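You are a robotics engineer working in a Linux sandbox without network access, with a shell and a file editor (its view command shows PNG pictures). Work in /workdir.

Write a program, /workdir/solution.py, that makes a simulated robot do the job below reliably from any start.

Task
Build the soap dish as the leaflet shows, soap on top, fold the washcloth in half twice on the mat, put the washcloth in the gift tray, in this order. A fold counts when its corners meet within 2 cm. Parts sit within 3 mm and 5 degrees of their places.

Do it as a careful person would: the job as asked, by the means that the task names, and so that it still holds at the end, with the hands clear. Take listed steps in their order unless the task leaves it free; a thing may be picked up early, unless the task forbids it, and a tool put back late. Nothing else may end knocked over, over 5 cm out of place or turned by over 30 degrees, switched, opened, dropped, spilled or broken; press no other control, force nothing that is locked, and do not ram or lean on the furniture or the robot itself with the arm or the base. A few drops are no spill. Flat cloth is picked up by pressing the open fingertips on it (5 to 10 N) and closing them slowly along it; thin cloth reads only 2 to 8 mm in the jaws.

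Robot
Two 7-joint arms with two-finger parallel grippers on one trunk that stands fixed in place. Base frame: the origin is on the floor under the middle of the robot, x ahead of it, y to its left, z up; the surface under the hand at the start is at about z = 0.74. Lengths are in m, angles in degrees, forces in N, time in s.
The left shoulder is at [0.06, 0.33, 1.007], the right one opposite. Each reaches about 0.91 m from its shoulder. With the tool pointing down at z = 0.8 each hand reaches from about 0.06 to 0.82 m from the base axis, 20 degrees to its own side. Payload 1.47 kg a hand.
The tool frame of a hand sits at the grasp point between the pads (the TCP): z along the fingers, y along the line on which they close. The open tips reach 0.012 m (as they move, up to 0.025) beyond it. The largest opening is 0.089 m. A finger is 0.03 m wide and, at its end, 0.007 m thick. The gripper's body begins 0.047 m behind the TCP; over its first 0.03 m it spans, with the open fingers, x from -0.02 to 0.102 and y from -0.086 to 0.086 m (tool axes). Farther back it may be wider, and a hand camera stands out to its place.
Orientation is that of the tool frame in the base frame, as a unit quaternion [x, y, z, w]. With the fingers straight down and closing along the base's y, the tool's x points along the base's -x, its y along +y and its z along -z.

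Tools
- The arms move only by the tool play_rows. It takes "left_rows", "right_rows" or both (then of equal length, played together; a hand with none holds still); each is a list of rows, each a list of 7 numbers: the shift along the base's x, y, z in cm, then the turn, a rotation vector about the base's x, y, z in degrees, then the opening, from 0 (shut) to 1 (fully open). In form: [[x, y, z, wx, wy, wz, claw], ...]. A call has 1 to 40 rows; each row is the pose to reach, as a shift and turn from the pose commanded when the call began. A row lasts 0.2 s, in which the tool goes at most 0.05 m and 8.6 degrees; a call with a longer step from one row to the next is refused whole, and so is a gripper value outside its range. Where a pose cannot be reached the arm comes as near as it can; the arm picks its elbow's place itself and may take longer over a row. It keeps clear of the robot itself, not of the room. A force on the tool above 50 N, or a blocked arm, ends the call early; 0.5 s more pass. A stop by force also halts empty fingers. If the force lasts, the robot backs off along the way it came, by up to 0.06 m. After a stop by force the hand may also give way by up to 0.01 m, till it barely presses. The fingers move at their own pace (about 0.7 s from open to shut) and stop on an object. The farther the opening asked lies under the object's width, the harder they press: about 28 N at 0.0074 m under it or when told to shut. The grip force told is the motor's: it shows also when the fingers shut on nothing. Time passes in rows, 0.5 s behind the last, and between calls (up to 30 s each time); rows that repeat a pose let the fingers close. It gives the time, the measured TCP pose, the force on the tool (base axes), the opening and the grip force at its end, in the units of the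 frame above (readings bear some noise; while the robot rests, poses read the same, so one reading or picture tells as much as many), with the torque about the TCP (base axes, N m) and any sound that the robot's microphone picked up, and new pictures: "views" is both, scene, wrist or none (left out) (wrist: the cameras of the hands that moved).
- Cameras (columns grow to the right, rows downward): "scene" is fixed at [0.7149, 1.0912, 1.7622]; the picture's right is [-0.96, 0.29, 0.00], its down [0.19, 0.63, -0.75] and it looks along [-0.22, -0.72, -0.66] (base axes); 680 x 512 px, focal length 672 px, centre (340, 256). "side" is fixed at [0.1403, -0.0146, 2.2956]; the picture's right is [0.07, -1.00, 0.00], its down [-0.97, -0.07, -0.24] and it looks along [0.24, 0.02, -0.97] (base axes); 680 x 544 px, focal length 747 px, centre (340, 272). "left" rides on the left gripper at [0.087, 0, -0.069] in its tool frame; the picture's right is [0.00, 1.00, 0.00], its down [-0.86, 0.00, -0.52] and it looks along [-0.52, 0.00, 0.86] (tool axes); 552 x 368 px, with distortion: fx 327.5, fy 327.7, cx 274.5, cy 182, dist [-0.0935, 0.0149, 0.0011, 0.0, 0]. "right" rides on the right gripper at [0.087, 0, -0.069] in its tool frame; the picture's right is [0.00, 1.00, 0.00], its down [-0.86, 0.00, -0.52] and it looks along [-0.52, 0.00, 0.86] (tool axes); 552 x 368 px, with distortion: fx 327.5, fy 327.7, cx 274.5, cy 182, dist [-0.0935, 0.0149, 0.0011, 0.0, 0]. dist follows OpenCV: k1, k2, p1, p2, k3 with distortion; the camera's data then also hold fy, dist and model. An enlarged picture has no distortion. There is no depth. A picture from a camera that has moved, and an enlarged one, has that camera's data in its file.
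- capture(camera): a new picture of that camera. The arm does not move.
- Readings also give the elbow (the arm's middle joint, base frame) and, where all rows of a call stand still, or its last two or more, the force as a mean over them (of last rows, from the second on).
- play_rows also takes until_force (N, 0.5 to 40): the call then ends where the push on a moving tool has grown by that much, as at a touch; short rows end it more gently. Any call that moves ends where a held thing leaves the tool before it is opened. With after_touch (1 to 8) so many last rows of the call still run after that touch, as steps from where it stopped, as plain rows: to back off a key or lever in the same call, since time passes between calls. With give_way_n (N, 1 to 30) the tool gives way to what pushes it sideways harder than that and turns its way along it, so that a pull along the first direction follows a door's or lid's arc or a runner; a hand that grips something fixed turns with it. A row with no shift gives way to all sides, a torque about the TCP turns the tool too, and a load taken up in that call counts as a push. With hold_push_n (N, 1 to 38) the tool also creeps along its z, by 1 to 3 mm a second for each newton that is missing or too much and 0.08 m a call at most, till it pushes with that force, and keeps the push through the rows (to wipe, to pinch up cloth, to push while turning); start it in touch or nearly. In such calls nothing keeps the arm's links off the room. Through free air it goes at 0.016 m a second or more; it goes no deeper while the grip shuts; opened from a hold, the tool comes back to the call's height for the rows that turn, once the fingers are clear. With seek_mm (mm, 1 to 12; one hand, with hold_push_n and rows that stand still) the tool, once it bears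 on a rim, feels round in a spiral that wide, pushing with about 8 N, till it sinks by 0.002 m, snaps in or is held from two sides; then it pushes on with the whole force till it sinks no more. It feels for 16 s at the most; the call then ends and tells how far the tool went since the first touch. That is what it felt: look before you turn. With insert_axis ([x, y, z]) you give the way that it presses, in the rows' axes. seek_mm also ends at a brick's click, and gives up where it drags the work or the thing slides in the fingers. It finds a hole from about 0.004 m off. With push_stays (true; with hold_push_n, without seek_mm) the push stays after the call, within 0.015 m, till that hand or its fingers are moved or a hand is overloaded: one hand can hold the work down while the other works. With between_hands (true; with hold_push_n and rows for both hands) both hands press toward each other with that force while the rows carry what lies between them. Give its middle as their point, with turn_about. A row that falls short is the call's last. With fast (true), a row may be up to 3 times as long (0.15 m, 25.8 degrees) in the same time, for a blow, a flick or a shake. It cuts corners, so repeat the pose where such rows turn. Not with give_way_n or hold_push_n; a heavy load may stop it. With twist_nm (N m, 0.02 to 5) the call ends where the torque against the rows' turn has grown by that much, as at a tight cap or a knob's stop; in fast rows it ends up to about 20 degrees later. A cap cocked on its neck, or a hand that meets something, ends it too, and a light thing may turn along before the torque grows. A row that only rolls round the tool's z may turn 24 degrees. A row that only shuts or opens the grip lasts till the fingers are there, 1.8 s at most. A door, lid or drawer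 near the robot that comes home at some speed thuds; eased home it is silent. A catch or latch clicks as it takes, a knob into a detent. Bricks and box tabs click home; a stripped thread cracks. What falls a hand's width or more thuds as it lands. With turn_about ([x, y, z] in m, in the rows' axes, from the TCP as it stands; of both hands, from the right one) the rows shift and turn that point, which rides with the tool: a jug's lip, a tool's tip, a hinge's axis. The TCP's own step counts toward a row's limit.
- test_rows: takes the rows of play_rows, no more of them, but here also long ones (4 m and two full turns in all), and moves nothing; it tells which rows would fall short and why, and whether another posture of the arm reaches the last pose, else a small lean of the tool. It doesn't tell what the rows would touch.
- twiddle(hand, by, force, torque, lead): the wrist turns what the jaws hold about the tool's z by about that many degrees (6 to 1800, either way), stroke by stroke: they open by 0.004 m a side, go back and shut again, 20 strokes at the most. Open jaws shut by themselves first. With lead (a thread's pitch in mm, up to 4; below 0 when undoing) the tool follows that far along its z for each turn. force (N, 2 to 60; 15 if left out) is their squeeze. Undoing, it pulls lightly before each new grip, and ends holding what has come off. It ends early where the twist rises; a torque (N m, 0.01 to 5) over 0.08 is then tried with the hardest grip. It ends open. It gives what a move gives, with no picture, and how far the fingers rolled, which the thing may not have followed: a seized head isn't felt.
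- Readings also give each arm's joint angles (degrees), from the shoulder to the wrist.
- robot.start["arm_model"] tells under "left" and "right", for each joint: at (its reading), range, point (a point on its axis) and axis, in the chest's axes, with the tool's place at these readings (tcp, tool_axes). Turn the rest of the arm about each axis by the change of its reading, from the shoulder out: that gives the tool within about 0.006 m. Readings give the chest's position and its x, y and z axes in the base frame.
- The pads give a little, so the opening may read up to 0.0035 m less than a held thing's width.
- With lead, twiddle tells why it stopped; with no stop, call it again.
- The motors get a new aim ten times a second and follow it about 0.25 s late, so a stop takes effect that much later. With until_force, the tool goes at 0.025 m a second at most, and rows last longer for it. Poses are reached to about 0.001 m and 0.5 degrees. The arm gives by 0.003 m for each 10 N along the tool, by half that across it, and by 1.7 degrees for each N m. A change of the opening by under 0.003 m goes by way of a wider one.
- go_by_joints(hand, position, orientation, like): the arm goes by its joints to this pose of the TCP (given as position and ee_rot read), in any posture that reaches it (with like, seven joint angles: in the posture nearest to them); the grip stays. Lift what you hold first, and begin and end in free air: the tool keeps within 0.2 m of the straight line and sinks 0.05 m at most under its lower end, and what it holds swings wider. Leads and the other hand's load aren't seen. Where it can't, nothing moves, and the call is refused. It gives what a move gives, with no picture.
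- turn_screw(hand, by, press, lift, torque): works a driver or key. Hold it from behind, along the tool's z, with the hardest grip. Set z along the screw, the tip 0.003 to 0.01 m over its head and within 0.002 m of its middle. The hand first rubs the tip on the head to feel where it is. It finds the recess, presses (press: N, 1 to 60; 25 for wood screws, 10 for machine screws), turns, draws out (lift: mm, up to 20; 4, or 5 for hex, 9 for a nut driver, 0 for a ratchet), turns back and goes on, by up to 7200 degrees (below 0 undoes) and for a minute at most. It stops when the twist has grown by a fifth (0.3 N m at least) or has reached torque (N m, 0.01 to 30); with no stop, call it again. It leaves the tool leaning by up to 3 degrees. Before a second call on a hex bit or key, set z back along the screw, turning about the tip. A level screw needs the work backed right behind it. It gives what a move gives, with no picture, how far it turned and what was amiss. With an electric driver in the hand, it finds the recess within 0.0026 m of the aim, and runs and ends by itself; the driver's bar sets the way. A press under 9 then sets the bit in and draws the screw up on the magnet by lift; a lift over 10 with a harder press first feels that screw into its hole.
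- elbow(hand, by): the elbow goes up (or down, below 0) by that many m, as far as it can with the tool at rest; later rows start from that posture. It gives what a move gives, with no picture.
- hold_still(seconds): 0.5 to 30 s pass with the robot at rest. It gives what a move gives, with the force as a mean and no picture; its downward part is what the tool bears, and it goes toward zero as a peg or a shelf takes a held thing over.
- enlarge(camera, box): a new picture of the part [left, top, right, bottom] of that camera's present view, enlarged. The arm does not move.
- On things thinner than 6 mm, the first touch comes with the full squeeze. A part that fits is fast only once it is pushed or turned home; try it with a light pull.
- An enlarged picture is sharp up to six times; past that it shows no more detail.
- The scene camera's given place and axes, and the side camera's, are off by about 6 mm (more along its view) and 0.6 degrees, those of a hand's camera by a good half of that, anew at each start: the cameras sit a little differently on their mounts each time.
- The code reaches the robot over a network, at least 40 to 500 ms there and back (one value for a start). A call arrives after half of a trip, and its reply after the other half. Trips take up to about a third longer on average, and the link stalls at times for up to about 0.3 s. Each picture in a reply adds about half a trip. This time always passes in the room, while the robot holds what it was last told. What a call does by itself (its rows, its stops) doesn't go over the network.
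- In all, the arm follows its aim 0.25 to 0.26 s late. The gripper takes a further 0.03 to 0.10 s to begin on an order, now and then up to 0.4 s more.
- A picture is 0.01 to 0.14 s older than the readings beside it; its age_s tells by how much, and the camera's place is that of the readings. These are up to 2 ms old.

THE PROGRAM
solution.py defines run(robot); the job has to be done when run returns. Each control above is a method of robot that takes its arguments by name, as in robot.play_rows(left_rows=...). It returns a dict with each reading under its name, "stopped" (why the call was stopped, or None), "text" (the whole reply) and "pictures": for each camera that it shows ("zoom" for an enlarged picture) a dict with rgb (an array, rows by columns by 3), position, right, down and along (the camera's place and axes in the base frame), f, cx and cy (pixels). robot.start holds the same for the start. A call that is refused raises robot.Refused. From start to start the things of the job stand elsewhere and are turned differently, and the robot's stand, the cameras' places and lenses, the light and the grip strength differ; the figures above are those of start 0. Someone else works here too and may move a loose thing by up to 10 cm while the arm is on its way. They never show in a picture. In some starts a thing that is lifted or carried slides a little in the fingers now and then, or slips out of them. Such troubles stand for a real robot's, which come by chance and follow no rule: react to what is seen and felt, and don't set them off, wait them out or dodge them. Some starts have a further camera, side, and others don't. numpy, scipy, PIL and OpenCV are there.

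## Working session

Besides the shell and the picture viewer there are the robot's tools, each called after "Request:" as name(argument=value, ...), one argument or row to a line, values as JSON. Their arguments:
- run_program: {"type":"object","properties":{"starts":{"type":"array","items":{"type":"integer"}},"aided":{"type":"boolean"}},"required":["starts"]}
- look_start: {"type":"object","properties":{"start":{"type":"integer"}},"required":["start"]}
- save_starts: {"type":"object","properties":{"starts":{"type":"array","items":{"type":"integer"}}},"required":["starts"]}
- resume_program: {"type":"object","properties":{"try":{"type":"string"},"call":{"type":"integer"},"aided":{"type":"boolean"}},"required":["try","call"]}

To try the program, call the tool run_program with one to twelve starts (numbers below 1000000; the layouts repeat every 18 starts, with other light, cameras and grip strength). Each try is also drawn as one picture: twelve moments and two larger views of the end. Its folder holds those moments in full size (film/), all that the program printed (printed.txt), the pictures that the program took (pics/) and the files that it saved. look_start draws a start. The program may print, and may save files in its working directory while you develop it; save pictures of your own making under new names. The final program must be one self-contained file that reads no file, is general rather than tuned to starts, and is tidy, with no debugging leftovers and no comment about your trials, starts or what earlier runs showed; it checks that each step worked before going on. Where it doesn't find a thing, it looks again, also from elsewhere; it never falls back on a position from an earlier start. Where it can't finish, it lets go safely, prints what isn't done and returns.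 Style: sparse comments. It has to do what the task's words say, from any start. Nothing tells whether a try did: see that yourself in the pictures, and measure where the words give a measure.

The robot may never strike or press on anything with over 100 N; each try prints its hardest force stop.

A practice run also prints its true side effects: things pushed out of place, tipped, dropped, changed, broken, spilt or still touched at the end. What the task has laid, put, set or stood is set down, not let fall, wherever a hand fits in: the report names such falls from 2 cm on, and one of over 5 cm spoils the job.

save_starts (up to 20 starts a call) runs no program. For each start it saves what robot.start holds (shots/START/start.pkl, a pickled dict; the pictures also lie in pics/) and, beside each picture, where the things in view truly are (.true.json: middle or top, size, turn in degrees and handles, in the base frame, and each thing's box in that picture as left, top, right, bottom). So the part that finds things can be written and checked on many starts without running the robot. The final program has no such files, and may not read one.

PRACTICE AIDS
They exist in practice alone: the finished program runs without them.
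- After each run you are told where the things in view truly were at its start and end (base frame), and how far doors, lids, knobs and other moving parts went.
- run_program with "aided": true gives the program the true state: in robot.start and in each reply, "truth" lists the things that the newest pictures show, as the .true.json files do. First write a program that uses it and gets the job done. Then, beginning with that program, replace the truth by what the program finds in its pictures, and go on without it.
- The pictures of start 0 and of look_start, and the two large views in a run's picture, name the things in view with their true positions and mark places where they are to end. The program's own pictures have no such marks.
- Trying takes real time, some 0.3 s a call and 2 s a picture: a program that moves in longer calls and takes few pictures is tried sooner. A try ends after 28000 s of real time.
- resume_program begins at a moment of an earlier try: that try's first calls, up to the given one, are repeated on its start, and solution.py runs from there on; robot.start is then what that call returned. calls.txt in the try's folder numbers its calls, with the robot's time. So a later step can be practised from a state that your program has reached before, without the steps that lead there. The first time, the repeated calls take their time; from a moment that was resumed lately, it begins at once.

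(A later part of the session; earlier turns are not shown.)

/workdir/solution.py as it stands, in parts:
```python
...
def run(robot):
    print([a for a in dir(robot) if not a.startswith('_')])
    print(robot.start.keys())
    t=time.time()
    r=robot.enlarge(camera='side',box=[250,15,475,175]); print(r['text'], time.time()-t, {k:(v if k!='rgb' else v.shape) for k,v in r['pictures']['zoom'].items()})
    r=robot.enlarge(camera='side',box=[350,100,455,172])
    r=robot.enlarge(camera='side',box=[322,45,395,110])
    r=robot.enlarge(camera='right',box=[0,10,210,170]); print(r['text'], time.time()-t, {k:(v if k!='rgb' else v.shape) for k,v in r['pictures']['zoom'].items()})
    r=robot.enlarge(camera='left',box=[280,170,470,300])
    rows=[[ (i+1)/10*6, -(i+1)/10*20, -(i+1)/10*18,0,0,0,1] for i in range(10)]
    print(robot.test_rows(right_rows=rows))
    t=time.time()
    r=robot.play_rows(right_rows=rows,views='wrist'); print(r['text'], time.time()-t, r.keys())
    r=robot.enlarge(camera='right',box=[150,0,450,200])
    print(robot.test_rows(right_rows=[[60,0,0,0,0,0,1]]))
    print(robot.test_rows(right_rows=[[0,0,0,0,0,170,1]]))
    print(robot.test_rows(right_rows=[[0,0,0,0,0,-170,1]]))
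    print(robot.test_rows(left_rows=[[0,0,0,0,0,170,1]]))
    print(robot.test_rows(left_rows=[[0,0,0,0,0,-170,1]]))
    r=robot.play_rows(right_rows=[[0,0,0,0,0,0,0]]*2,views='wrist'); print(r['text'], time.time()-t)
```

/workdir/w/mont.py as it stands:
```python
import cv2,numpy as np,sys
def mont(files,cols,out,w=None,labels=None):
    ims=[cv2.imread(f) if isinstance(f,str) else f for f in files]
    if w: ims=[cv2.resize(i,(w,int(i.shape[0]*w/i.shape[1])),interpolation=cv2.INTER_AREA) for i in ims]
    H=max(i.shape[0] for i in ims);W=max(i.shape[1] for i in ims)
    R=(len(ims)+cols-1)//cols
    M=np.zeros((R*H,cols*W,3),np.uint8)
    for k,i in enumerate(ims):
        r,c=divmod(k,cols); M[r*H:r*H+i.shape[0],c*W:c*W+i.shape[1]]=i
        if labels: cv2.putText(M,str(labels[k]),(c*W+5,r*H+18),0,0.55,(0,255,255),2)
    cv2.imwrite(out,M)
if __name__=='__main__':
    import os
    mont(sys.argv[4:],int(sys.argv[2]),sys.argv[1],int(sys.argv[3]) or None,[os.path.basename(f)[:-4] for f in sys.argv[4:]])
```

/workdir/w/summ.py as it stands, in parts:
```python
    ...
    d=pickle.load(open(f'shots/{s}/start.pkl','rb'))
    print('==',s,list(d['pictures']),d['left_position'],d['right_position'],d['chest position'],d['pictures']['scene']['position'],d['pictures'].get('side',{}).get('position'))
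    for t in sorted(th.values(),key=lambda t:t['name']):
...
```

View /workdir/w/a.png

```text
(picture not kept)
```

```bash
cd /workdir; cat > w/rect.py <<'E'
import cv2,numpy as np
im=cv2.imread('runs/002_start0/pics/002_zoom.png')
src=np.float32([[91,144],[599.5,199.5],[552,453.5],[66,400.5]])
S=8
dst=np.float32([[0,0],[160,0],[160,100],[0,100]])*S+40
H=cv2.getPerspectiveTransform(src,dst)
o=cv2.warpPerspective(im,H,(160*S+80,100*S+80),flags=cv2.INTER_CUBIC)
g=o[...,2].astype(float)
def mins(p):
    from scipy.signal import find_peaks
    from scipy.ndimage import gaussian_filter1d as G
    d=G(p,1.5,order=1)
    i,_=find_peaks(np.abs(d),height=0.5)
    return [(round((k-40)/S,1),round(d[k],1)) for k in i]
print(mins(g[40+10*S:40+14*S].mean(0)))
print(mins(g[40+86*S:40+90*S].mean(0)))
print(mins(g[40+45*S:40+55*S].mean(0)))
print(mins(g[:,40+12*S:40+18*S].mean(1)))
print(mins(g[:,40+24*S:40+32*S].mean(1)))
E
python3 w/rect.py | sed 's/np.float64//g'
python3 - <<'E'
import pickle,numpy as np
for s in range(18):
    d=pickle.load(open(f'/workdir/shots/{s}/start.pkl','rb'))
    p=d['pictures']
    print(s,d['left_joint angles'],d['right_joint angles'],[ (p[c]['f'],p[c]['rgb'].shape[:2]) for c in ('right','left','scene')],p['right'].get('dist'),p['right'].get('model'))
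E
```

```text
[((-1.0), (2.7)), ((-0.2), (-28.9)), ((0.5), (5.4)), ((8.2), (-5.8)), ((9.0), (17.3)), ((9.9), (-0.7)), ((19.9), (0.6)), ((20.6), (-18.4)), ((21.4), (5.4)), ((34.1), (-5.6)), ((35.0), (16.7)), ((35.8), (-0.6)), ((45.8), (0.7)), ((46.5), (-17.2)), ((47.4), (5.4)), ((60.1), (-5.5)), ((60.9), (17.4)), ((61.8), (-0.6)), ((71.8), (0.8)), ((72.5), (-17.6)), ((73.2), (5.9)), ((86.0), (-5.8)), ((86.9), (17.1)), ((97.6), (0.7)), ((98.4), (-16.9)), ((99.2), (5.5)), ((112.0), (-5.4)), ((112.9), (18.2)), ((123.6), (0.7)), ((124.5), (-17.0)), ((125.2), (5.9)), ((138.1), (-5.6)), ((138.9), (19.0)), ((139.6), (-0.5)), ((149.8), (0.8)), ((150.5), (-17.4)), ((151.2), (5.8)), ((159.1), (-5.4)), ((159.9), (29.5)), ((160.6), (-2.1))]
[((-0.9), (2.8)), ((-0.2), (-36.5)), ((0.5), (5.8)), ((8.4), (-6.6)), ((9.1), (20.3)), ((9.9), (-0.8)), ((19.9), (1.1)), ((20.6), (-18.8)), ((21.5), (6.0)), ((34.1), (-5.5)), ((35.0), (20.4)), ((35.8), (-0.8)), ((45.8), (1.1)), ((46.5), (-16.6)), ((47.4), (5.7)), ((60.1), (-5.7)), ((60.9), (19.0)), ((71.8), (0.6)), ((72.5), (-17.2)), ((73.4), (5.5)), ((86.0), (-5.7)), ((86.9), (16.8)), ((87.6), (-0.7)), ((97.6), (0.5)), ((98.4), (-18.0)), ((99.2), (5.4)), ((112.0), (-5.6)), ((112.9), (16.3)), ((113.6), (-0.8)), ((124.5), (-19.8)), ((125.2), (5.8)), ((138.0), (-6.0)), ((138.9), (17.4)), ((139.6), (-1.0)), ((149.6), (0.8)), ((150.4), (-18.8)), ((151.2), (5.9)), ((159.1), (-5.3)), ((159.8), (33.8)), ((160.5), (-2.5))]
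[((-1.0), (3.0)), ((-0.2), (-32.1)), ((0.4), (5.1)), ((6.6), (-4.0)), ((7.4), (3.5)), ((8.4), (-3.6)), ((9.1), (18.3)), ((19.9), (1.0)), ((20.6), (-15.5)), ((21.4), (3.3)), ((34.4), (-3.2)), ((35.0), (16.8)), ((38.8), (0.8)), ((39.4), (-13.7)), ((40.0), (24.9)), ((40.6), (-1.0)), ((118.8), (1.1)), ((119.4), (-26.0)), ((120.0), (15.5)), ((120.6), (-0.9)), ((124.4), (-16.6)), ((125.1), (3.4)), ((138.1), (-3.0)), ((138.9), (15.1)), ((139.6), (-0.7)), ((150.5), (-17.8)), ((151.1), (3.7)), ((152.2), (-3.4)), ((152.9), (3.8)), ((159.1), (-4.6)), ((159.9), (30.1)), ((160.6), (-2.6))]
[((-0.9), (3.2)), ((-0.1), (-34.7)), ((0.5), (5.3)), ((5.2), (-5.3)), ((6.2), (16.4)), ((7.1), (-1.1)), ((92.6), (1.2)), ((93.5), (-15.5)), ((94.5), (5.4)), ((99.1), (-4.7)), ((99.9), (29.3)), ((100.6), (-2.3)), ((103.4), (2.7)), ((104.1), (-17.3)), ((104.8), (5.5))]
[((-1.0), (2.5)), ((-0.1), (-27.8)), ((0.6), (5.3)), ((16.6), (-3.3)), ((17.4), (2.9)), ((82.5), (-4.1)), ((83.1), (4.4)), ((99.2), (-4.9)), ((100.0), (30.1)), ((100.8), (-2.7)), ((103.6), (2.3)), ((104.2), (-24.9)), ((104.8), (7.5))]
0 [40.2, -11.3, -13.0, 118.3, -2.6, 72.7, -151.8] [81.7, -27.2, -48.8, 121.1, -20.6, 78.4, -139.5] [(327.5, (368, 552)), (327.5, (368, 552)), (672.1, (512, 680))] [-0.0935  0.0149  0.0011  0.      0.    ] radial
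1 [35.2, -10.5, -22.7, 118.9, -4.3, 70.9, -165.7] [46.3, -15.2, -8.1, 112.3, -2.2, 82.7, -141.3] [(327.5, (368, 552)), (327.5, (368, 552)), (447.4, (512, 680))] [-0.0935  0.0149  0.0011  0.      0.    ] radial
2 [38.0, -19.1, -14.5, 116.9, -4.8, 81.7, -155.0] [83.4, -17.5, -51.1, 119.8, -14.2, 72.0, -141.9] [(327.5, (368, 552)), (327.5, (368, 552)), (703.4, (512, 680))] [-0.0935  0.0149  0.0011  0.      0.    ] radial
3 [39.3, -15.9, -14.1, 116.6, -3.9, 78.9, -153.6] [81.3, -30.1, -47.0, 118.1, -21.7, 83.9, -139.1] [(327.5, (368, 552)), (327.5, (368, 552)), (395.8, (512, 680))] [-0.0935  0.0149  0.0011  0.      0.    ] radial
4 [37.3, -23.1, -16.1, 125.1, -6.4, 77.2, -156.1] [46.8, -9.1, -17.5, 112.4, -2.8, 76.2, -149.9] [(327.5, (368, 552)), (327.5, (368, 552)), (431.9, (512, 680))] [-0.0935  0.0149  0.0011  0.      0.    ] radial
5 [61.4, -26.5, -23.1, 119.9, -10.1, 84.8, -138.6] [83.0, -21.9, -50.1, 119.6, -17.2, 75.5, -140.6] [(327.5, (368, 552)), (327.5, (368, 552)), (636.0, (512, 680))] [-0.0935  0.0149  0.0011  0.      0.    ] radial
6 [39.9, -10.1, -12.8, 122.1, -2.4, 67.9, -151.7] [58.9, -10.9, -29.7, 119.5, -5.7, 70.1, -148.4] [(327.5, (368, 552)), (327.5, (368, 552)), (541.6, (512, 680))] [-0.0935  0.0149  0.0011  0.      0.    ] radial
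7 [50.0, -15.9, -11.5, 114.6, -3.2, 81.0, -140.6] [95.6, -41.7, -57.5, 114.6, -34.1, 90.8, -134.4] [(327.5, (368, 552)), (327.5, (368, 552)), (475.8, (512, 680))] [-0.0935  0.0149  0.0011  0.      0.    ] radial
8 [39.6, -14.6, -13.9, 116.0, -3.5, 78.3, -153.0] [78.8, -33.8, -44.8, 119.2, -23.1, 86.5, -139.2] [(327.5, (368, 552)), (327.5, (368, 552)), (549.9, (512, 680))] [-0.0935  0.0149  0.0011  0.      0.    ] radial
9 [-52.8, -33.0, 34.3, 122.5, 17.9, 86.0, 155.7] [16.5, 2.7, 13.5, 109.7, -0.7, 67.6, -149.7] [(327.5, (368, 552)), (327.5, (368, 552)), (703.4, (512, 680))] [-0.0935  0.0149  0.0011  0.      0.    ] radial
10 [39.8, -13.0, -13.6, 120.2, -3.2, 72.4, -152.5] [80.6, -30.3, -49.4, 126.2, -23.3, 75.7, -138.7] [(327.5, (368, 552)), (327.5, (368, 552)), (703.4, (512, 680))] [-0.0935  0.0149  0.0011  0.      0.    ] radial
11 [24.7, 4.9, 12.6, 104.7, -1.1, 70.5, -142.4] [74.0, -43.6, -41.1, 124.1, -27.0, 91.4, -139.0] [(327.5, (368, 552)), (327.5, (368, 552)), (399.9, (512, 680))] [-0.0935  0.0149  0.0011  0.      0.    ] radial
12 [64.0, -24.3, -34.6, 115.4, -13.6, 85.1, -147.0] [55.8, -11.1, -26.2, 113.2, -5.0, 76.8, -148.8] [(327.5, (368, 552)), (327.5, (368, 552)), (646.4, (512, 680))] [-0.0935  0.0149  0.0011  0.      0.    ] radial
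13 [39.0, -16.4, -14.8, 123.7, -4.3, 72.3, -153.8] [79.9, -31.8, -47.9, 124.2, -23.4, 79.3, -138.7] [(327.5, (368, 552)), (327.5, (368, 552)), (476.3, (512, 680))] [-0.0935  0.0149  0.0011  0.      0.    ] radial
14 [25.2, 9.5, 16.4, 91.0, -2.7, 79.9, -138.1] [-83.4, -26.5, 52.2, 117.1, 21.0, 80.5, 142.0] [(327.5, (368, 552)), (327.5, (368, 552)), (618.7, (512, 680))] [-0.0935  0.0149  0.0011  0.      0.    ] radial
15 [-62.2, -24.2, 54.9, 122.3, 20.5, 73.2, 164.1] [30.3, -4.7, -0.1, 114.6, 0.0, 70.0, -149.8] [(327.5, (368, 552)), (327.5, (368, 552)), (637.3, (512, 680))] [-0.0935  0.0149  0.0011  0.      0.    ] radial
16 [91.3, -27.8, -66.5, 118.2, -26.3, 75.2, -145.3] [79.7, -32.3, -47.8, 124.8, -23.8, 79.2, -138.6] [(327.5, (368, 552)), (327.5, (368, 552)), (455.0, (512, 680))] [-0.0935  0.0149  0.0011  0.      0.    ] radial
17 [74.8, -31.7, -52.5, 125.4, -25.4, 76.6, -146.8] [22.4, -2.6, 2.5, 117.4, 0.1, 65.2, -155.1] [(327.5, (368, 552)), (327.5, (368, 552)), (546.9, (512, 680))] [-0.0935  0.0149  0.0011  0.      0.    ] radial
```

```bash
cd /workdir; mkdir -p src exp
cat > build.py <<'E'
import sys,glob
parts=[open(f).read().strip('\n') for f in sorted(glob.glob('/workdir/src/*.py'))]
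parts+=[open(f).read().strip('\n') for f in sys.argv[1:]]
src='\n\n\n'.join(parts)+'\n'
compile(src,'solution.py','exec')
open('/workdir/solution.py','w').write(src)
print(len(src.splitlines()),'lines')
E
cat > src/00_head.py <<'E'
"""Builds the slatted soap dish, folds the washcloth twice on the mat and lays it in the gift tray."""
import itertools
import math
from dataclasses import dataclass, replace

import cv2
import numpy as np
from scipy import ndimage, optimize
from scipy.spatial.transform import Rotation

HANDS = ("left", "right")
SIDE = {"left": 1, "right": -1}
SHOULDER = {"left": np.array([0.06, 0.33, 1.007]), "right": np.array([0.06, -0.33, 1.007])}
MAX_OPEN = 0.089
TOOL_DOWN = Rotation.from_quat([0, 1, 0, 0])
UP = np.array([0.0, 0.0, 1.0])


class Failed(Exception):
    pass


def unit(v):
    v = np.asarray(v, float)
    return v / (np.linalg.norm(v) + 1e-12)


def dist(a, b):
    return float(np.linalg.norm(np.asarray(a)[:2] - np.asarray(b)[:2]))


def heading(deg):
    return np.array([math.cos(math.radians(deg)), math.sin(math.radians(deg))])


def bearing(v):
    return math.degrees(math.atan2(v[1], v[0]))


def wrap(deg, period=360):
    return (deg + period / 2) % period - period / 2


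def perp(v):
    return np.array([-v[1], v[0]])


def at(xy, z):
    return np.array([xy[0], xy[1], z], float)
E
cat > src/10_motion.py <<'E'
# ---------------------------------------------------------------- motion

def tip_length(width):
    """How far the fingertips reach beyond the TCP at this opening."""
    return math.sqrt(0.055 ** 2 - (width / 2 - 0.0082) ** 2) - 0.030


@dataclass
class Pose:
    """A TCP pose. At yaw 0 the camera is on the robot's side; lean tips the fingers that way, in degrees."""
    p: np.ndarray
    yaw: float
    lean: tuple = (0.0, 0.0)
    width: float = None

    @property
    def rot(self):
        swing = Rotation.from_rotvec([self.lean[1], -self.lean[0], 0], degrees=True)
        return swing * Rotation.from_euler("z", self.yaw, degrees=True) * TOOL_DOWN

    @property
    def axes(self):
        return self.rot.as_matrix()

    def shifted(self, d, **changes):
        return replace(self, p=self.p + np.asarray(d, float), **changes)

    def raised(self, dz, **changes):
        return self.shifted(UP * dz, **changes)

    def level(self, z, **changes):
        return replace(self, p=at(self.p, z), **changes)

    @staticmethod
    def of(p, rot):
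        z = rot.apply(UP)
        lean = unit(z[:2]) * math.degrees(math.acos(np.clip(-z[2], -1, 1)))
        swing = Rotation.from_rotvec([lean[1], -lean[0], 0], degrees=True)
        return Pose(np.array(p, float), bearing(-(swing.inv() * rot).apply([1, 0, 0])), tuple(lean))


def azimuth(hand, p):
    return bearing(np.asarray(p)[:2] - SHOULDER[hand][:2])


def wrist_turn(hand, pose):
    """0 to 360; the last joint's stops lie near both ends."""
    return (pose.yaw - azimuth(hand, pose.p)) % 360


def stretch(hand, pose):
    """Distance from shoulder to wrist; the arm is straight at 0.649."""
    z = pose.axes[:, 2]
    flange = pose.p - 0.247 * z - SHOULDER[hand]
    return float(np.linalg.norm(flange - 0.076 * unit(flange - z * (flange @ z))))


class Arms:
    REACH = 0.636

    def __init__(self, robot):
        self.robot = robot
        self.last = robot.start
        self.width = {h: MAX_OPEN for h in HANDS}

    def call(self, name, **args):
        reply = getattr(self.robot, name)(**args)
        if "left_position" in reply:
            self.last = reply
        return reply

    def pose(self, hand):
        pose = Pose.of(self.last[hand + "_position"], Rotation.from_quat(self.last[hand + "_ee_rot"]))
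        return replace(pose, width=self.width[hand])

    def opening(self, hand):
        return self.last[hand + "_grip_width"]

    def force(self, hand):
        return np.array(self.last.get(hand + "_mean force", self.last[hand + "_force"]))

    def _unwound(self, hand, poses):
        """The present pose and the given ones, their yaws free of jumps over the last joint's stops."""
        now = self.pose(hand)
        turn = 180 + SIDE[hand] * self.last[hand + "_joint angles"][6]
        offset = wrap(turn - wrist_turn(hand, now))
        path = [replace(now, yaw=turn - offset + azimuth(hand, now.p))]
        for pose in poses:
            step = wrap(pose.yaw - path[-1].yaw)
            turn = path[-1].yaw + step - azimuth(hand, pose.p) + offset
            if abs(step) > 25 and not 4 < turn < 356:
                step -= 360 * np.sign(turn - 180)
            path.append(replace(pose, yaw=path[-1].yaw + step,
                                width=path[-1].width if pose.width is None else pose.width))
        return path

    def _steps(self, paths, step, turn):
        """Cuts the paths into rows; hands that move together pass their waypoints together."""
        paths = {h: self._unwound(h, poses) for h, poses in paths.items()}
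        out = {h: [] for h in paths}
        for i in range(1, len(next(iter(paths.values())))):
            n = 1
            for path in paths.values():
                a, b = path[i - 1], path[i]
                angle = abs(b.yaw - a.yaw) + dist(a.lean, b.lean)
                n = max(n, math.ceil(np.linalg.norm(b.p - a.p) / step), math.ceil(angle / turn))
            for h, path in paths.items():
                a, b = path[i - 1], path[i]
                for t in np.arange(1, n + 1) / n:
                    out[h].append(Pose(a.p + t * (b.p - a.p), a.yaw + t * (b.yaw - a.yaw),
                                       tuple(np.add(a.lean, t * np.subtract(b.lean, a.lean))),
                                       a.width + t * (b.width - a.width)))
        return out

    def _rows(self, hand, poses):
        now = self.pose(hand)
        back = now.rot.inv()
        return [[*map(float, (q.p - now.p) * 100), *map(float, (q.rot * back).as_rotvec(degrees=True)),
                 float(np.clip(q.width / MAX_OPEN, 0, 1))] for q in poses]

    def play(self, steps, **options):
        count = len(next(iter(steps.values())))
        calls = math.ceil(count / 40)
        for part in np.array_split(np.arange(count), calls):
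            rows = {h + "_rows": self._rows(h, [poses[i] for i in part]) for h, poses in steps.items()}
            reply = self.call("play_rows", **rows, **options)
            for h, poses in steps.items():
                self.width[h] = poses[part[-1]].width
            if reply["stopped"]:
                break
        return reply

    def move(self, hand, *poses, step=0.04, turn=7.5, **options):
        return self.play(self._steps({hand: poses}, step, turn), **options)

    def move_both(self, left, right, step=0.03, turn=7.5, **options):
        return self.play(self._steps({"left": left, "right": right}, step, turn), **options)

    def can_follow(self, **paths):
        steps = self._steps(paths, 0.15, 45)
        text = self.call("test_rows", **{h + "_rows": self._rows(h, q) for h, q in steps.items()})["text"]
        return "fall short" not in text

    def grip(self, hand, width, rows=2):
        self.width[hand] = width
        return self.call("play_rows", **{hand + "_rows": [[0] * 6 + [width / MAX_OPEN]] * rows})
E
cat > exp/common.py <<'E'
import time, pickle, json
T0=time.time()
def truth(r,name): return [t for t in r['truth'] if t['name']==name]
def st(A,h,tag=''):
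    p=A.pose(h); l=A.last
    print(f"[{time.time()-T0:5.0f}s t={l['time_s']}] {tag} {h} p={np.round(p.p,4)} yaw={p.yaw:.1f} lean={np.round(p.lean,1)} w={A.opening(h)} F={l[h+'_force']} q={l[h+'_joint angles']} stop={l['stopped']}")
def best_yaw(h,p,yaw,period=180):
    c=[yaw+k*period for k in range(360//period)]
    return min(c,key=lambda y:abs(wrist_turn(h,Pose(p,y))-180))
E
cat > exp/e1.py <<'E'
def run(robot):
    A=Arms(robot); s=robot.start
    slats=truth(s,'slat'); dish=truth(s,'soap dish')[0]; soap=truth(s,'orange soap')[0]; mat=truth(s,'mat')[0]
    dc=np.array(dish['centre']); dy=dish['yaw']
    A.move('left',Pose(np.array([.35,.45,1.0]),120)); st(A,'left')
    # dish views
    for yaw in (dy+90,dy+180,dy+270):
        if not 25<wrist_turn('right',Pose(dc,yaw))<335: continue
        P=Pose(at(dc[:2]-heading(yaw)*0.02,0.86),yaw)
        A.move('right',P.level(0.95),P,views='wrist'); st(A,'right','view')
        robot.enlarge(camera='right',box=[138,50,414,234])
    def pick(h,c,yaw,z,w):
        P=Pose(at(c,z),best_yaw(h,c,yaw),width=w)
        A.move(h,A.pose(h).level(0.86),P.level(0.86),P.raised(0.02)); st(A,h,'above')
        A.move(h,P,step=0.01); st(A,h,'down')
        A.grip(h,0); st(A,h,'shut')
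        A.move(h,A.pose(h).level(0.86))
    def put(h,c,yaw,z,w,views='none'):
        P=Pose(at(c,z),best_yaw(h,c,yaw))
        A.move(h,P.level(0.86),P.raised(0.012)); st(A,h,'over')
        A.move(h,P.raised(0.009),views=views); st(A,h,'over')
        r=A.move(h,P.raised(-0.004),step=0.002,until_force=3); st(A,h,'in')
        A.grip(h,w); A.move(h,A.pose(h).level(0.86))
    slats.sort(key=lambda t:t['centre'][1])
    for k,t in enumerate(slats):
        c=np.array(t['centre']); yaw=t['yaw']+90; z=t['foot_top_z'][0]+0.033
        if dist(c,SHOULDER['right'])>0.69:
            pick('left',c,yaw,z,0.04)
            c=np.array([0.47,0.0,0]); yaw=90; z=0.742+0.033
            put('left',c,yaw,z,0.04)
            A.move('left',Pose(np.array([.35,.45,.9]),120))
        pick('right',c,yaw,z,0.04)
        put('right',dc[:2]+heading(dy)*(-0.065+0.026*k),dy+90,0.754+0.033,0.018,views='wrist' if k in(0,3) else 'none')
    pick('right',np.array(soap['centre']),soap['yaw'],0.744+0.01+0.022,0.075)
    put('right',dc[:2],dy,0.772+0.01+0.022,0.07,views='wrist')
    r=A.move('right',A.pose('right').level(0.9),views='both')
E
python3 build.py exp/common.py exp/e1.py
```

```text
246 lines
```

Request:
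run_program(
  starts=[0],
  aided=true,
)

```text
start 0: the program ran to its end; ended at 162 s after 89 calls; force stops 0; side effects: none; picture: runs/003_start0/film.png
truly, at the start (base frame, m): slat middle [0.403, 0.363, 0.748], turned 105.0 degrees; slat middle [0.499, 0.493, 0.748], turned -110.0 degrees; slat middle [0.47, 0.079, 0.75], turned -99.0 degrees; slat middle [0.611, -0.007, 0.75], turned 156.0 degrees; slat middle [0.536, -0.074, 0.75], turned 140.0 degrees; slat middle [0.431, 0.251, 0.748], turned -61.0 degrees; orange soap middle [0.611, -0.426, 0.757], turned 67.0 degrees; washcloth middle [0.668, 0.293, 0.759], its own corners [[0.671, 0.287, 0.743], [0.7, 0.17, 0.743], [0.569, 0.339, 0.743], [0.737, 0.418, 0.744]], 34% lying open; mat top [0.562, -0.04, 0.742], turned 90.0 degrees; gift tray inside top [0.611, -0.426, 0.744], turned -105.0 degrees; soap dish middle [0.452, -0.382, 0.752], turned 75.0 degrees; gift tray middle [0.549, -0.409, 0.752], turned 75.0 degrees
truly, at the end (base frame, m): slat middle [0.463, -0.344, 0.761], turned -105.0 degrees; slat middle [0.469, -0.319, 0.761], turned 75.0 degrees; slat middle [0.449, -0.394, 0.761], turned -106.0 degrees; slat middle [0.442, -0.42, 0.761], turned 75.0 degrees; slat middle [0.437, -0.445, 0.765], turned 74.0 degrees; slat middle [0.456, -0.369, 0.761], turned -105.0 degrees; orange soap middle [0.452, -0.382, 0.783], turned 75.0 degrees; washcloth middle [0.668, 0.293, 0.759], its own corners [[0.671, 0.287, 0.743], [0.7, 0.17, 0.743], [0.569, 0.339, 0.743], [0.737, 0.418, 0.744]], 34% lying open; mat top [0.562, -0.04, 0.742], turned 90.0 degrees; gift tray inside top [0.611, -0.426, 0.744], turned -105.0 degrees; soap dish middle [0.452, -0.382, 0.752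], turned 75.0 degrees; gift tray middle [0.549, -0.409, 0.752], turned 75.0 degrees
h as was asked; the commanded pose now lies on the row's line, as far along as the tool got
[  230s t=135.5] above right p=[4.681e-01 5.000e-04 7.950e-01] yaw=-89.7 lean=[-0.2 -0. ] w=0.0402 F=[-0.1, -0.2, 0.5] q=[165.6, -43.5, -119.8, 112.0, -47.4, 54.0, -20.3] stop=None
[  232s t=136.7] down right p=[ 4.712e-01 -7.000e-04  7.750e-01] yaw=-90.2 lean=[ 0.2 -0.2] w=0.0402 F=[0.3, 0.3, -0.9] q=[167.8, -44.6, -123.2, 112.0, -49.0, 51.6, -19.1] stop=None
[  234s t=138.1] shut right p=[ 0.4711 -0.0008  0.775 ] yaw=-90.2 lean=[ 0.2 -0.2] w=0.0121 F=[0.8, -0.1, -0.5] q=[167.8, -44.6, -123.2, 112.0, -49.0, 51.6, -19.1] stop=None
[  244s t=143.2] over right p=[ 0.4701 -0.3193  0.7991] yaw=165.1 lean=[ 0.2 -0. ] w=0.0121 F=[-0.2, 0.9, 0.3] q=[115.5, -15.4, -115.5, 140.3, -24.6, 35.3, 34.6] stop=None
[  246s t=144.0] over right p=[ 0.4684 -0.3203  0.7954] yaw=165.1 lean=[ 0.1 -0. ] w=0.0121 F=[-0.9, -0.3, -0.1] q=[115.9, -15.7, -116.2, 140.6, -25.3, 34.8, 35.0] stop=None
[  248s t=145.2] in right p=[ 0.4681 -0.3183  0.7919] yaw=165.1 lean=[ 0.1 -0. ] w=0.0121 F=[-0.3, 0.6, 0.0] q=[116.9, -16.4, -117.2, 140.7, -26.4, 34.5, 36.0] stop=stopped in row 3 (right hand): the force on the tool changed by as much as was asked; the commanded pose now lies on the row's line, as far along as the tool got
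[  257s t=151.0] above right p=[ 0.6109 -0.4266  0.7944] yaw=-112.8 lean=[-0.4  0. ] w=0.0752 F=[-0.2, -0.4, -0.4] q=[121.7, -48.7, -121.3, 103.0, -49.0, 58.4, -46.8] stop=None
[  258s t=151.9] down right p=[ 0.6104 -0.4255  0.7774] yaw=-112.8 lean=[ 0.1 -0.2] w=0.0753 F=[-0.1, -0.3, 0.0] q=[122.2, -50.0, -122.7, 103.8, -51.0, 56.2, -45.4] stop=None
[  261s t=153.3] shut right p=[ 0.6107 -0.4257  0.7776] yaw=-112.8 lean=[ 0.1 -0.2] w=0.0521 F=[-0.6, -0.2, 2.5] q=[122.3, -50.0, -122.7, 103.7, -51.0, 56.3, -45.5] stop=None
[  268s t=156.6] over right p=[ 0.4525 -0.3808  0.8187] yaw=-105.2 lean=[0.3 0.2] w=0.0521 F=[1.5, 1.3, -1.3] q=[84.7, -28.1, -93.1, 141.1, -41.1, 45.1, -52.1] stop=None
[  271s t=157.4] over right p=[ 0.4532 -0.3827  0.8127] yaw=-105.2 lean=[-0.3 -0.1] w=0.0521 F=[-0.3, -0.4, -1.2] q=[87.2, -28.0, -95.8, 140.5, -41.6, 44.9, -51.8] stop=None
[  275s t=159.1] in right p=[ 0.4519 -0.3816  0.8037] yaw=-104.8 lean=[ 0.1 -0.1] w=0.0521 F=[-0.7, 0.2, 0.7] q=[88.8, -28.0, -98.1, 141.4, -43.1, 42.9, -51.2] stop=stopped in row 6 (right hand): the force on the tool changed by as much as was asked; the commanded pose now lies on the row's line, as far along as the tool got
```

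```bash
cd /workdir; grep -E " (in|over) right" runs/003_start0/printed.txt | cut -c1-140; ls runs/003_start0/pics/*.png | xargs -n1 basename | tr '\n' ' '; cd runs/003_start0/pics;  python3 /workdir/w/mont.py /workdir/w/a.png 3 0 $(ls *_right.png *_zoom.png | grep -v ^000 | sort)
```

```text
[   32s t=23.7] over right p=[ 0.4369 -0.4443  0.8004] yaw=165.3 lean=[-0.  -0.3] w=0.0124 F=[-0.1, -0.1, -0.1] q=[49.4, 8.5, -64.9, 144.2, 
[   34s t=24.5] over right p=[ 0.4342 -0.4451  0.7953] yaw=164.8 lean=[0.2 0.3] w=0.0124 F=[0.5, 0.0, -0.6] q=[47.9, 9.3, -63.6, 144.7, 16.2
[   36s t=25.9] in right p=[ 0.4353 -0.4455  0.7932] yaw=164.9 lean=[0.1 0.2] w=0.0124 F=[1.3, -0.5, 0.6] q=[47.0, 10.1, -62.5, 144.5, 17.6,
[   59s t=39.0] over right p=[ 0.4431 -0.4208  0.8015] yaw=164.8 lean=[-0.  -0.3] w=0.0119 F=[0.2, 0.2, 0.6] q=[57.7, 9.8, -69.4, 144.1, 16.
[   61s t=39.7] over right p=[ 0.4411 -0.4191  0.796 ] yaw=164.8 lean=[0.3 0.2] w=0.0119 F=[0.4, -0.2, -0.2] q=[55.9, 10.5, -67.4, 144.7, 18
[   64s t=41.0] in right p=[ 0.4415 -0.4188  0.7931] yaw=164.8 lean=[0.3 0.2] w=0.0119 F=[-0.7, 0.0, 0.1] q=[54.8, 11.3, -66.0, 144.6, 19.9,
[   85s t=54.6] over right p=[ 0.4489 -0.3946  0.7972] yaw=164.9 lean=[0. 0.] w=0.0121 F=[-0.4, -0.2, 0.2] q=[59.6, 11.4, -67.4, 143.8, 19.4
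[   88s t=55.4] over right p=[ 0.449  -0.395   0.7962] yaw=164.9 lean=[-0.1  0. ] w=0.0121 F=[-0.1, -0.6, 0.2] q=[59.1, 11.6, -66.9, 143.7, 
[   91s t=57.0] in right p=[ 0.449  -0.3949  0.791 ] yaw=164.8 lean=[-0.1  0.1] w=0.0121 F=[-0.5, 0.0, 0.2] q=[57.2, 12.9, -64.7, 143.7, 22.
[  116s t=71.7] over right p=[ 0.4529 -0.3694  0.802 ] yaw=164.8 lean=[-0.1  0.2] w=0.0119 F=[-0.1, -0.1, -0.2] q=[64.5, 10.2, -68.9, 143.6,
[  119s t=72.5] over right p=[ 0.457  -0.3686  0.7961] yaw=164.8 lean=[0.1 0.2] w=0.0119 F=[0.1, 0.1, 0.1] q=[61.5, 12.5, -65.3, 142.9, 21.3
[  121s t=73.7] in right p=[ 0.4568 -0.3695  0.7937] yaw=164.7 lean=[0.2 0.1] w=0.0119 F=[-0.7, -0.3, 0.9] q=[60.6, 13.0, -64.4, 143.0, 22.2
[  182s t=107.8] over right p=[ 0.4622 -0.3458  0.7991] yaw=164.9 lean=[-0.1 -0.1] w=0.0122 F=[-1.0, -0.1, -1.6] q=[107.5, -15.2, -111.4, 14
[  185s t=108.5] over right p=[ 0.4625 -0.3442  0.796 ] yaw=164.9 lean=[-0.1 -0.1] w=0.0122 F=[-0.8, 0.0, -0.8] q=[108.7, -15.8, -112.5, 141
[  188s t=109.8] in right p=[ 0.4625 -0.3425  0.7928] yaw=164.9 lean=[-0.  -0.1] w=0.0122 F=[0.0, 0.2, 0.4] q=[109.9, -16.4, -113.7, 141.6, 
[  244s t=143.2] over right p=[ 0.4701 -0.3193  0.7991] yaw=165.1 lean=[ 0.2 -0. ] w=0.0121 F=[-0.2, 0.9, 0.3] q=[115.5, -15.4, -115.5, 140.
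[  246s t=144.0] over right p=[ 0.4684 -0.3203  0.7954] yaw=165.1 lean=[ 0.1 -0. ] w=0.0121 F=[-0.9, -0.3, -0.1] q=[115.9, -15.7, -116.2, 14
[  248s t=145.2] in right p=[ 0.4681 -0.3183  0.7919] yaw=165.1 lean=[ 0.1 -0. ] w=0.0121 F=[-0.3, 0.6, 0.0] q=[116.9, -16.4, -117.2, 140.7,
[  268s t=156.6] over right p=[ 0.4525 -0.3808  0.8187] yaw=-105.2 lean=[0.3 0.2] w=0.0521 F=[1.5, 1.3, -1.3] q=[84.7, -28.1, -93.1, 141.1, 
[  271s t=157.4] over right p=[ 0.4532 -0.3827  0.8127] yaw=-105.2 lean=[-0.3 -0.1] w=0.0521 F=[-0.3, -0.4, -1.2] q=[87.2, -28.0, -95.8, 140
[  275s t=159.1] in right p=[ 0.4519 -0.3816  0.8037] yaw=-104.8 lean=[ 0.1 -0.1] w=0.0521 F=[-0.7, 0.2, 0.7] q=[88.8, -28.0, -98.1, 141.4, 
000_left.png 000_right.png 000_scene.png 000_side.png 002_right.png 004_zoom.png 005_right.png 006_zoom.png 014_right.png 047_right.png 105_right.png 109_right.png 109_scene.png 
```

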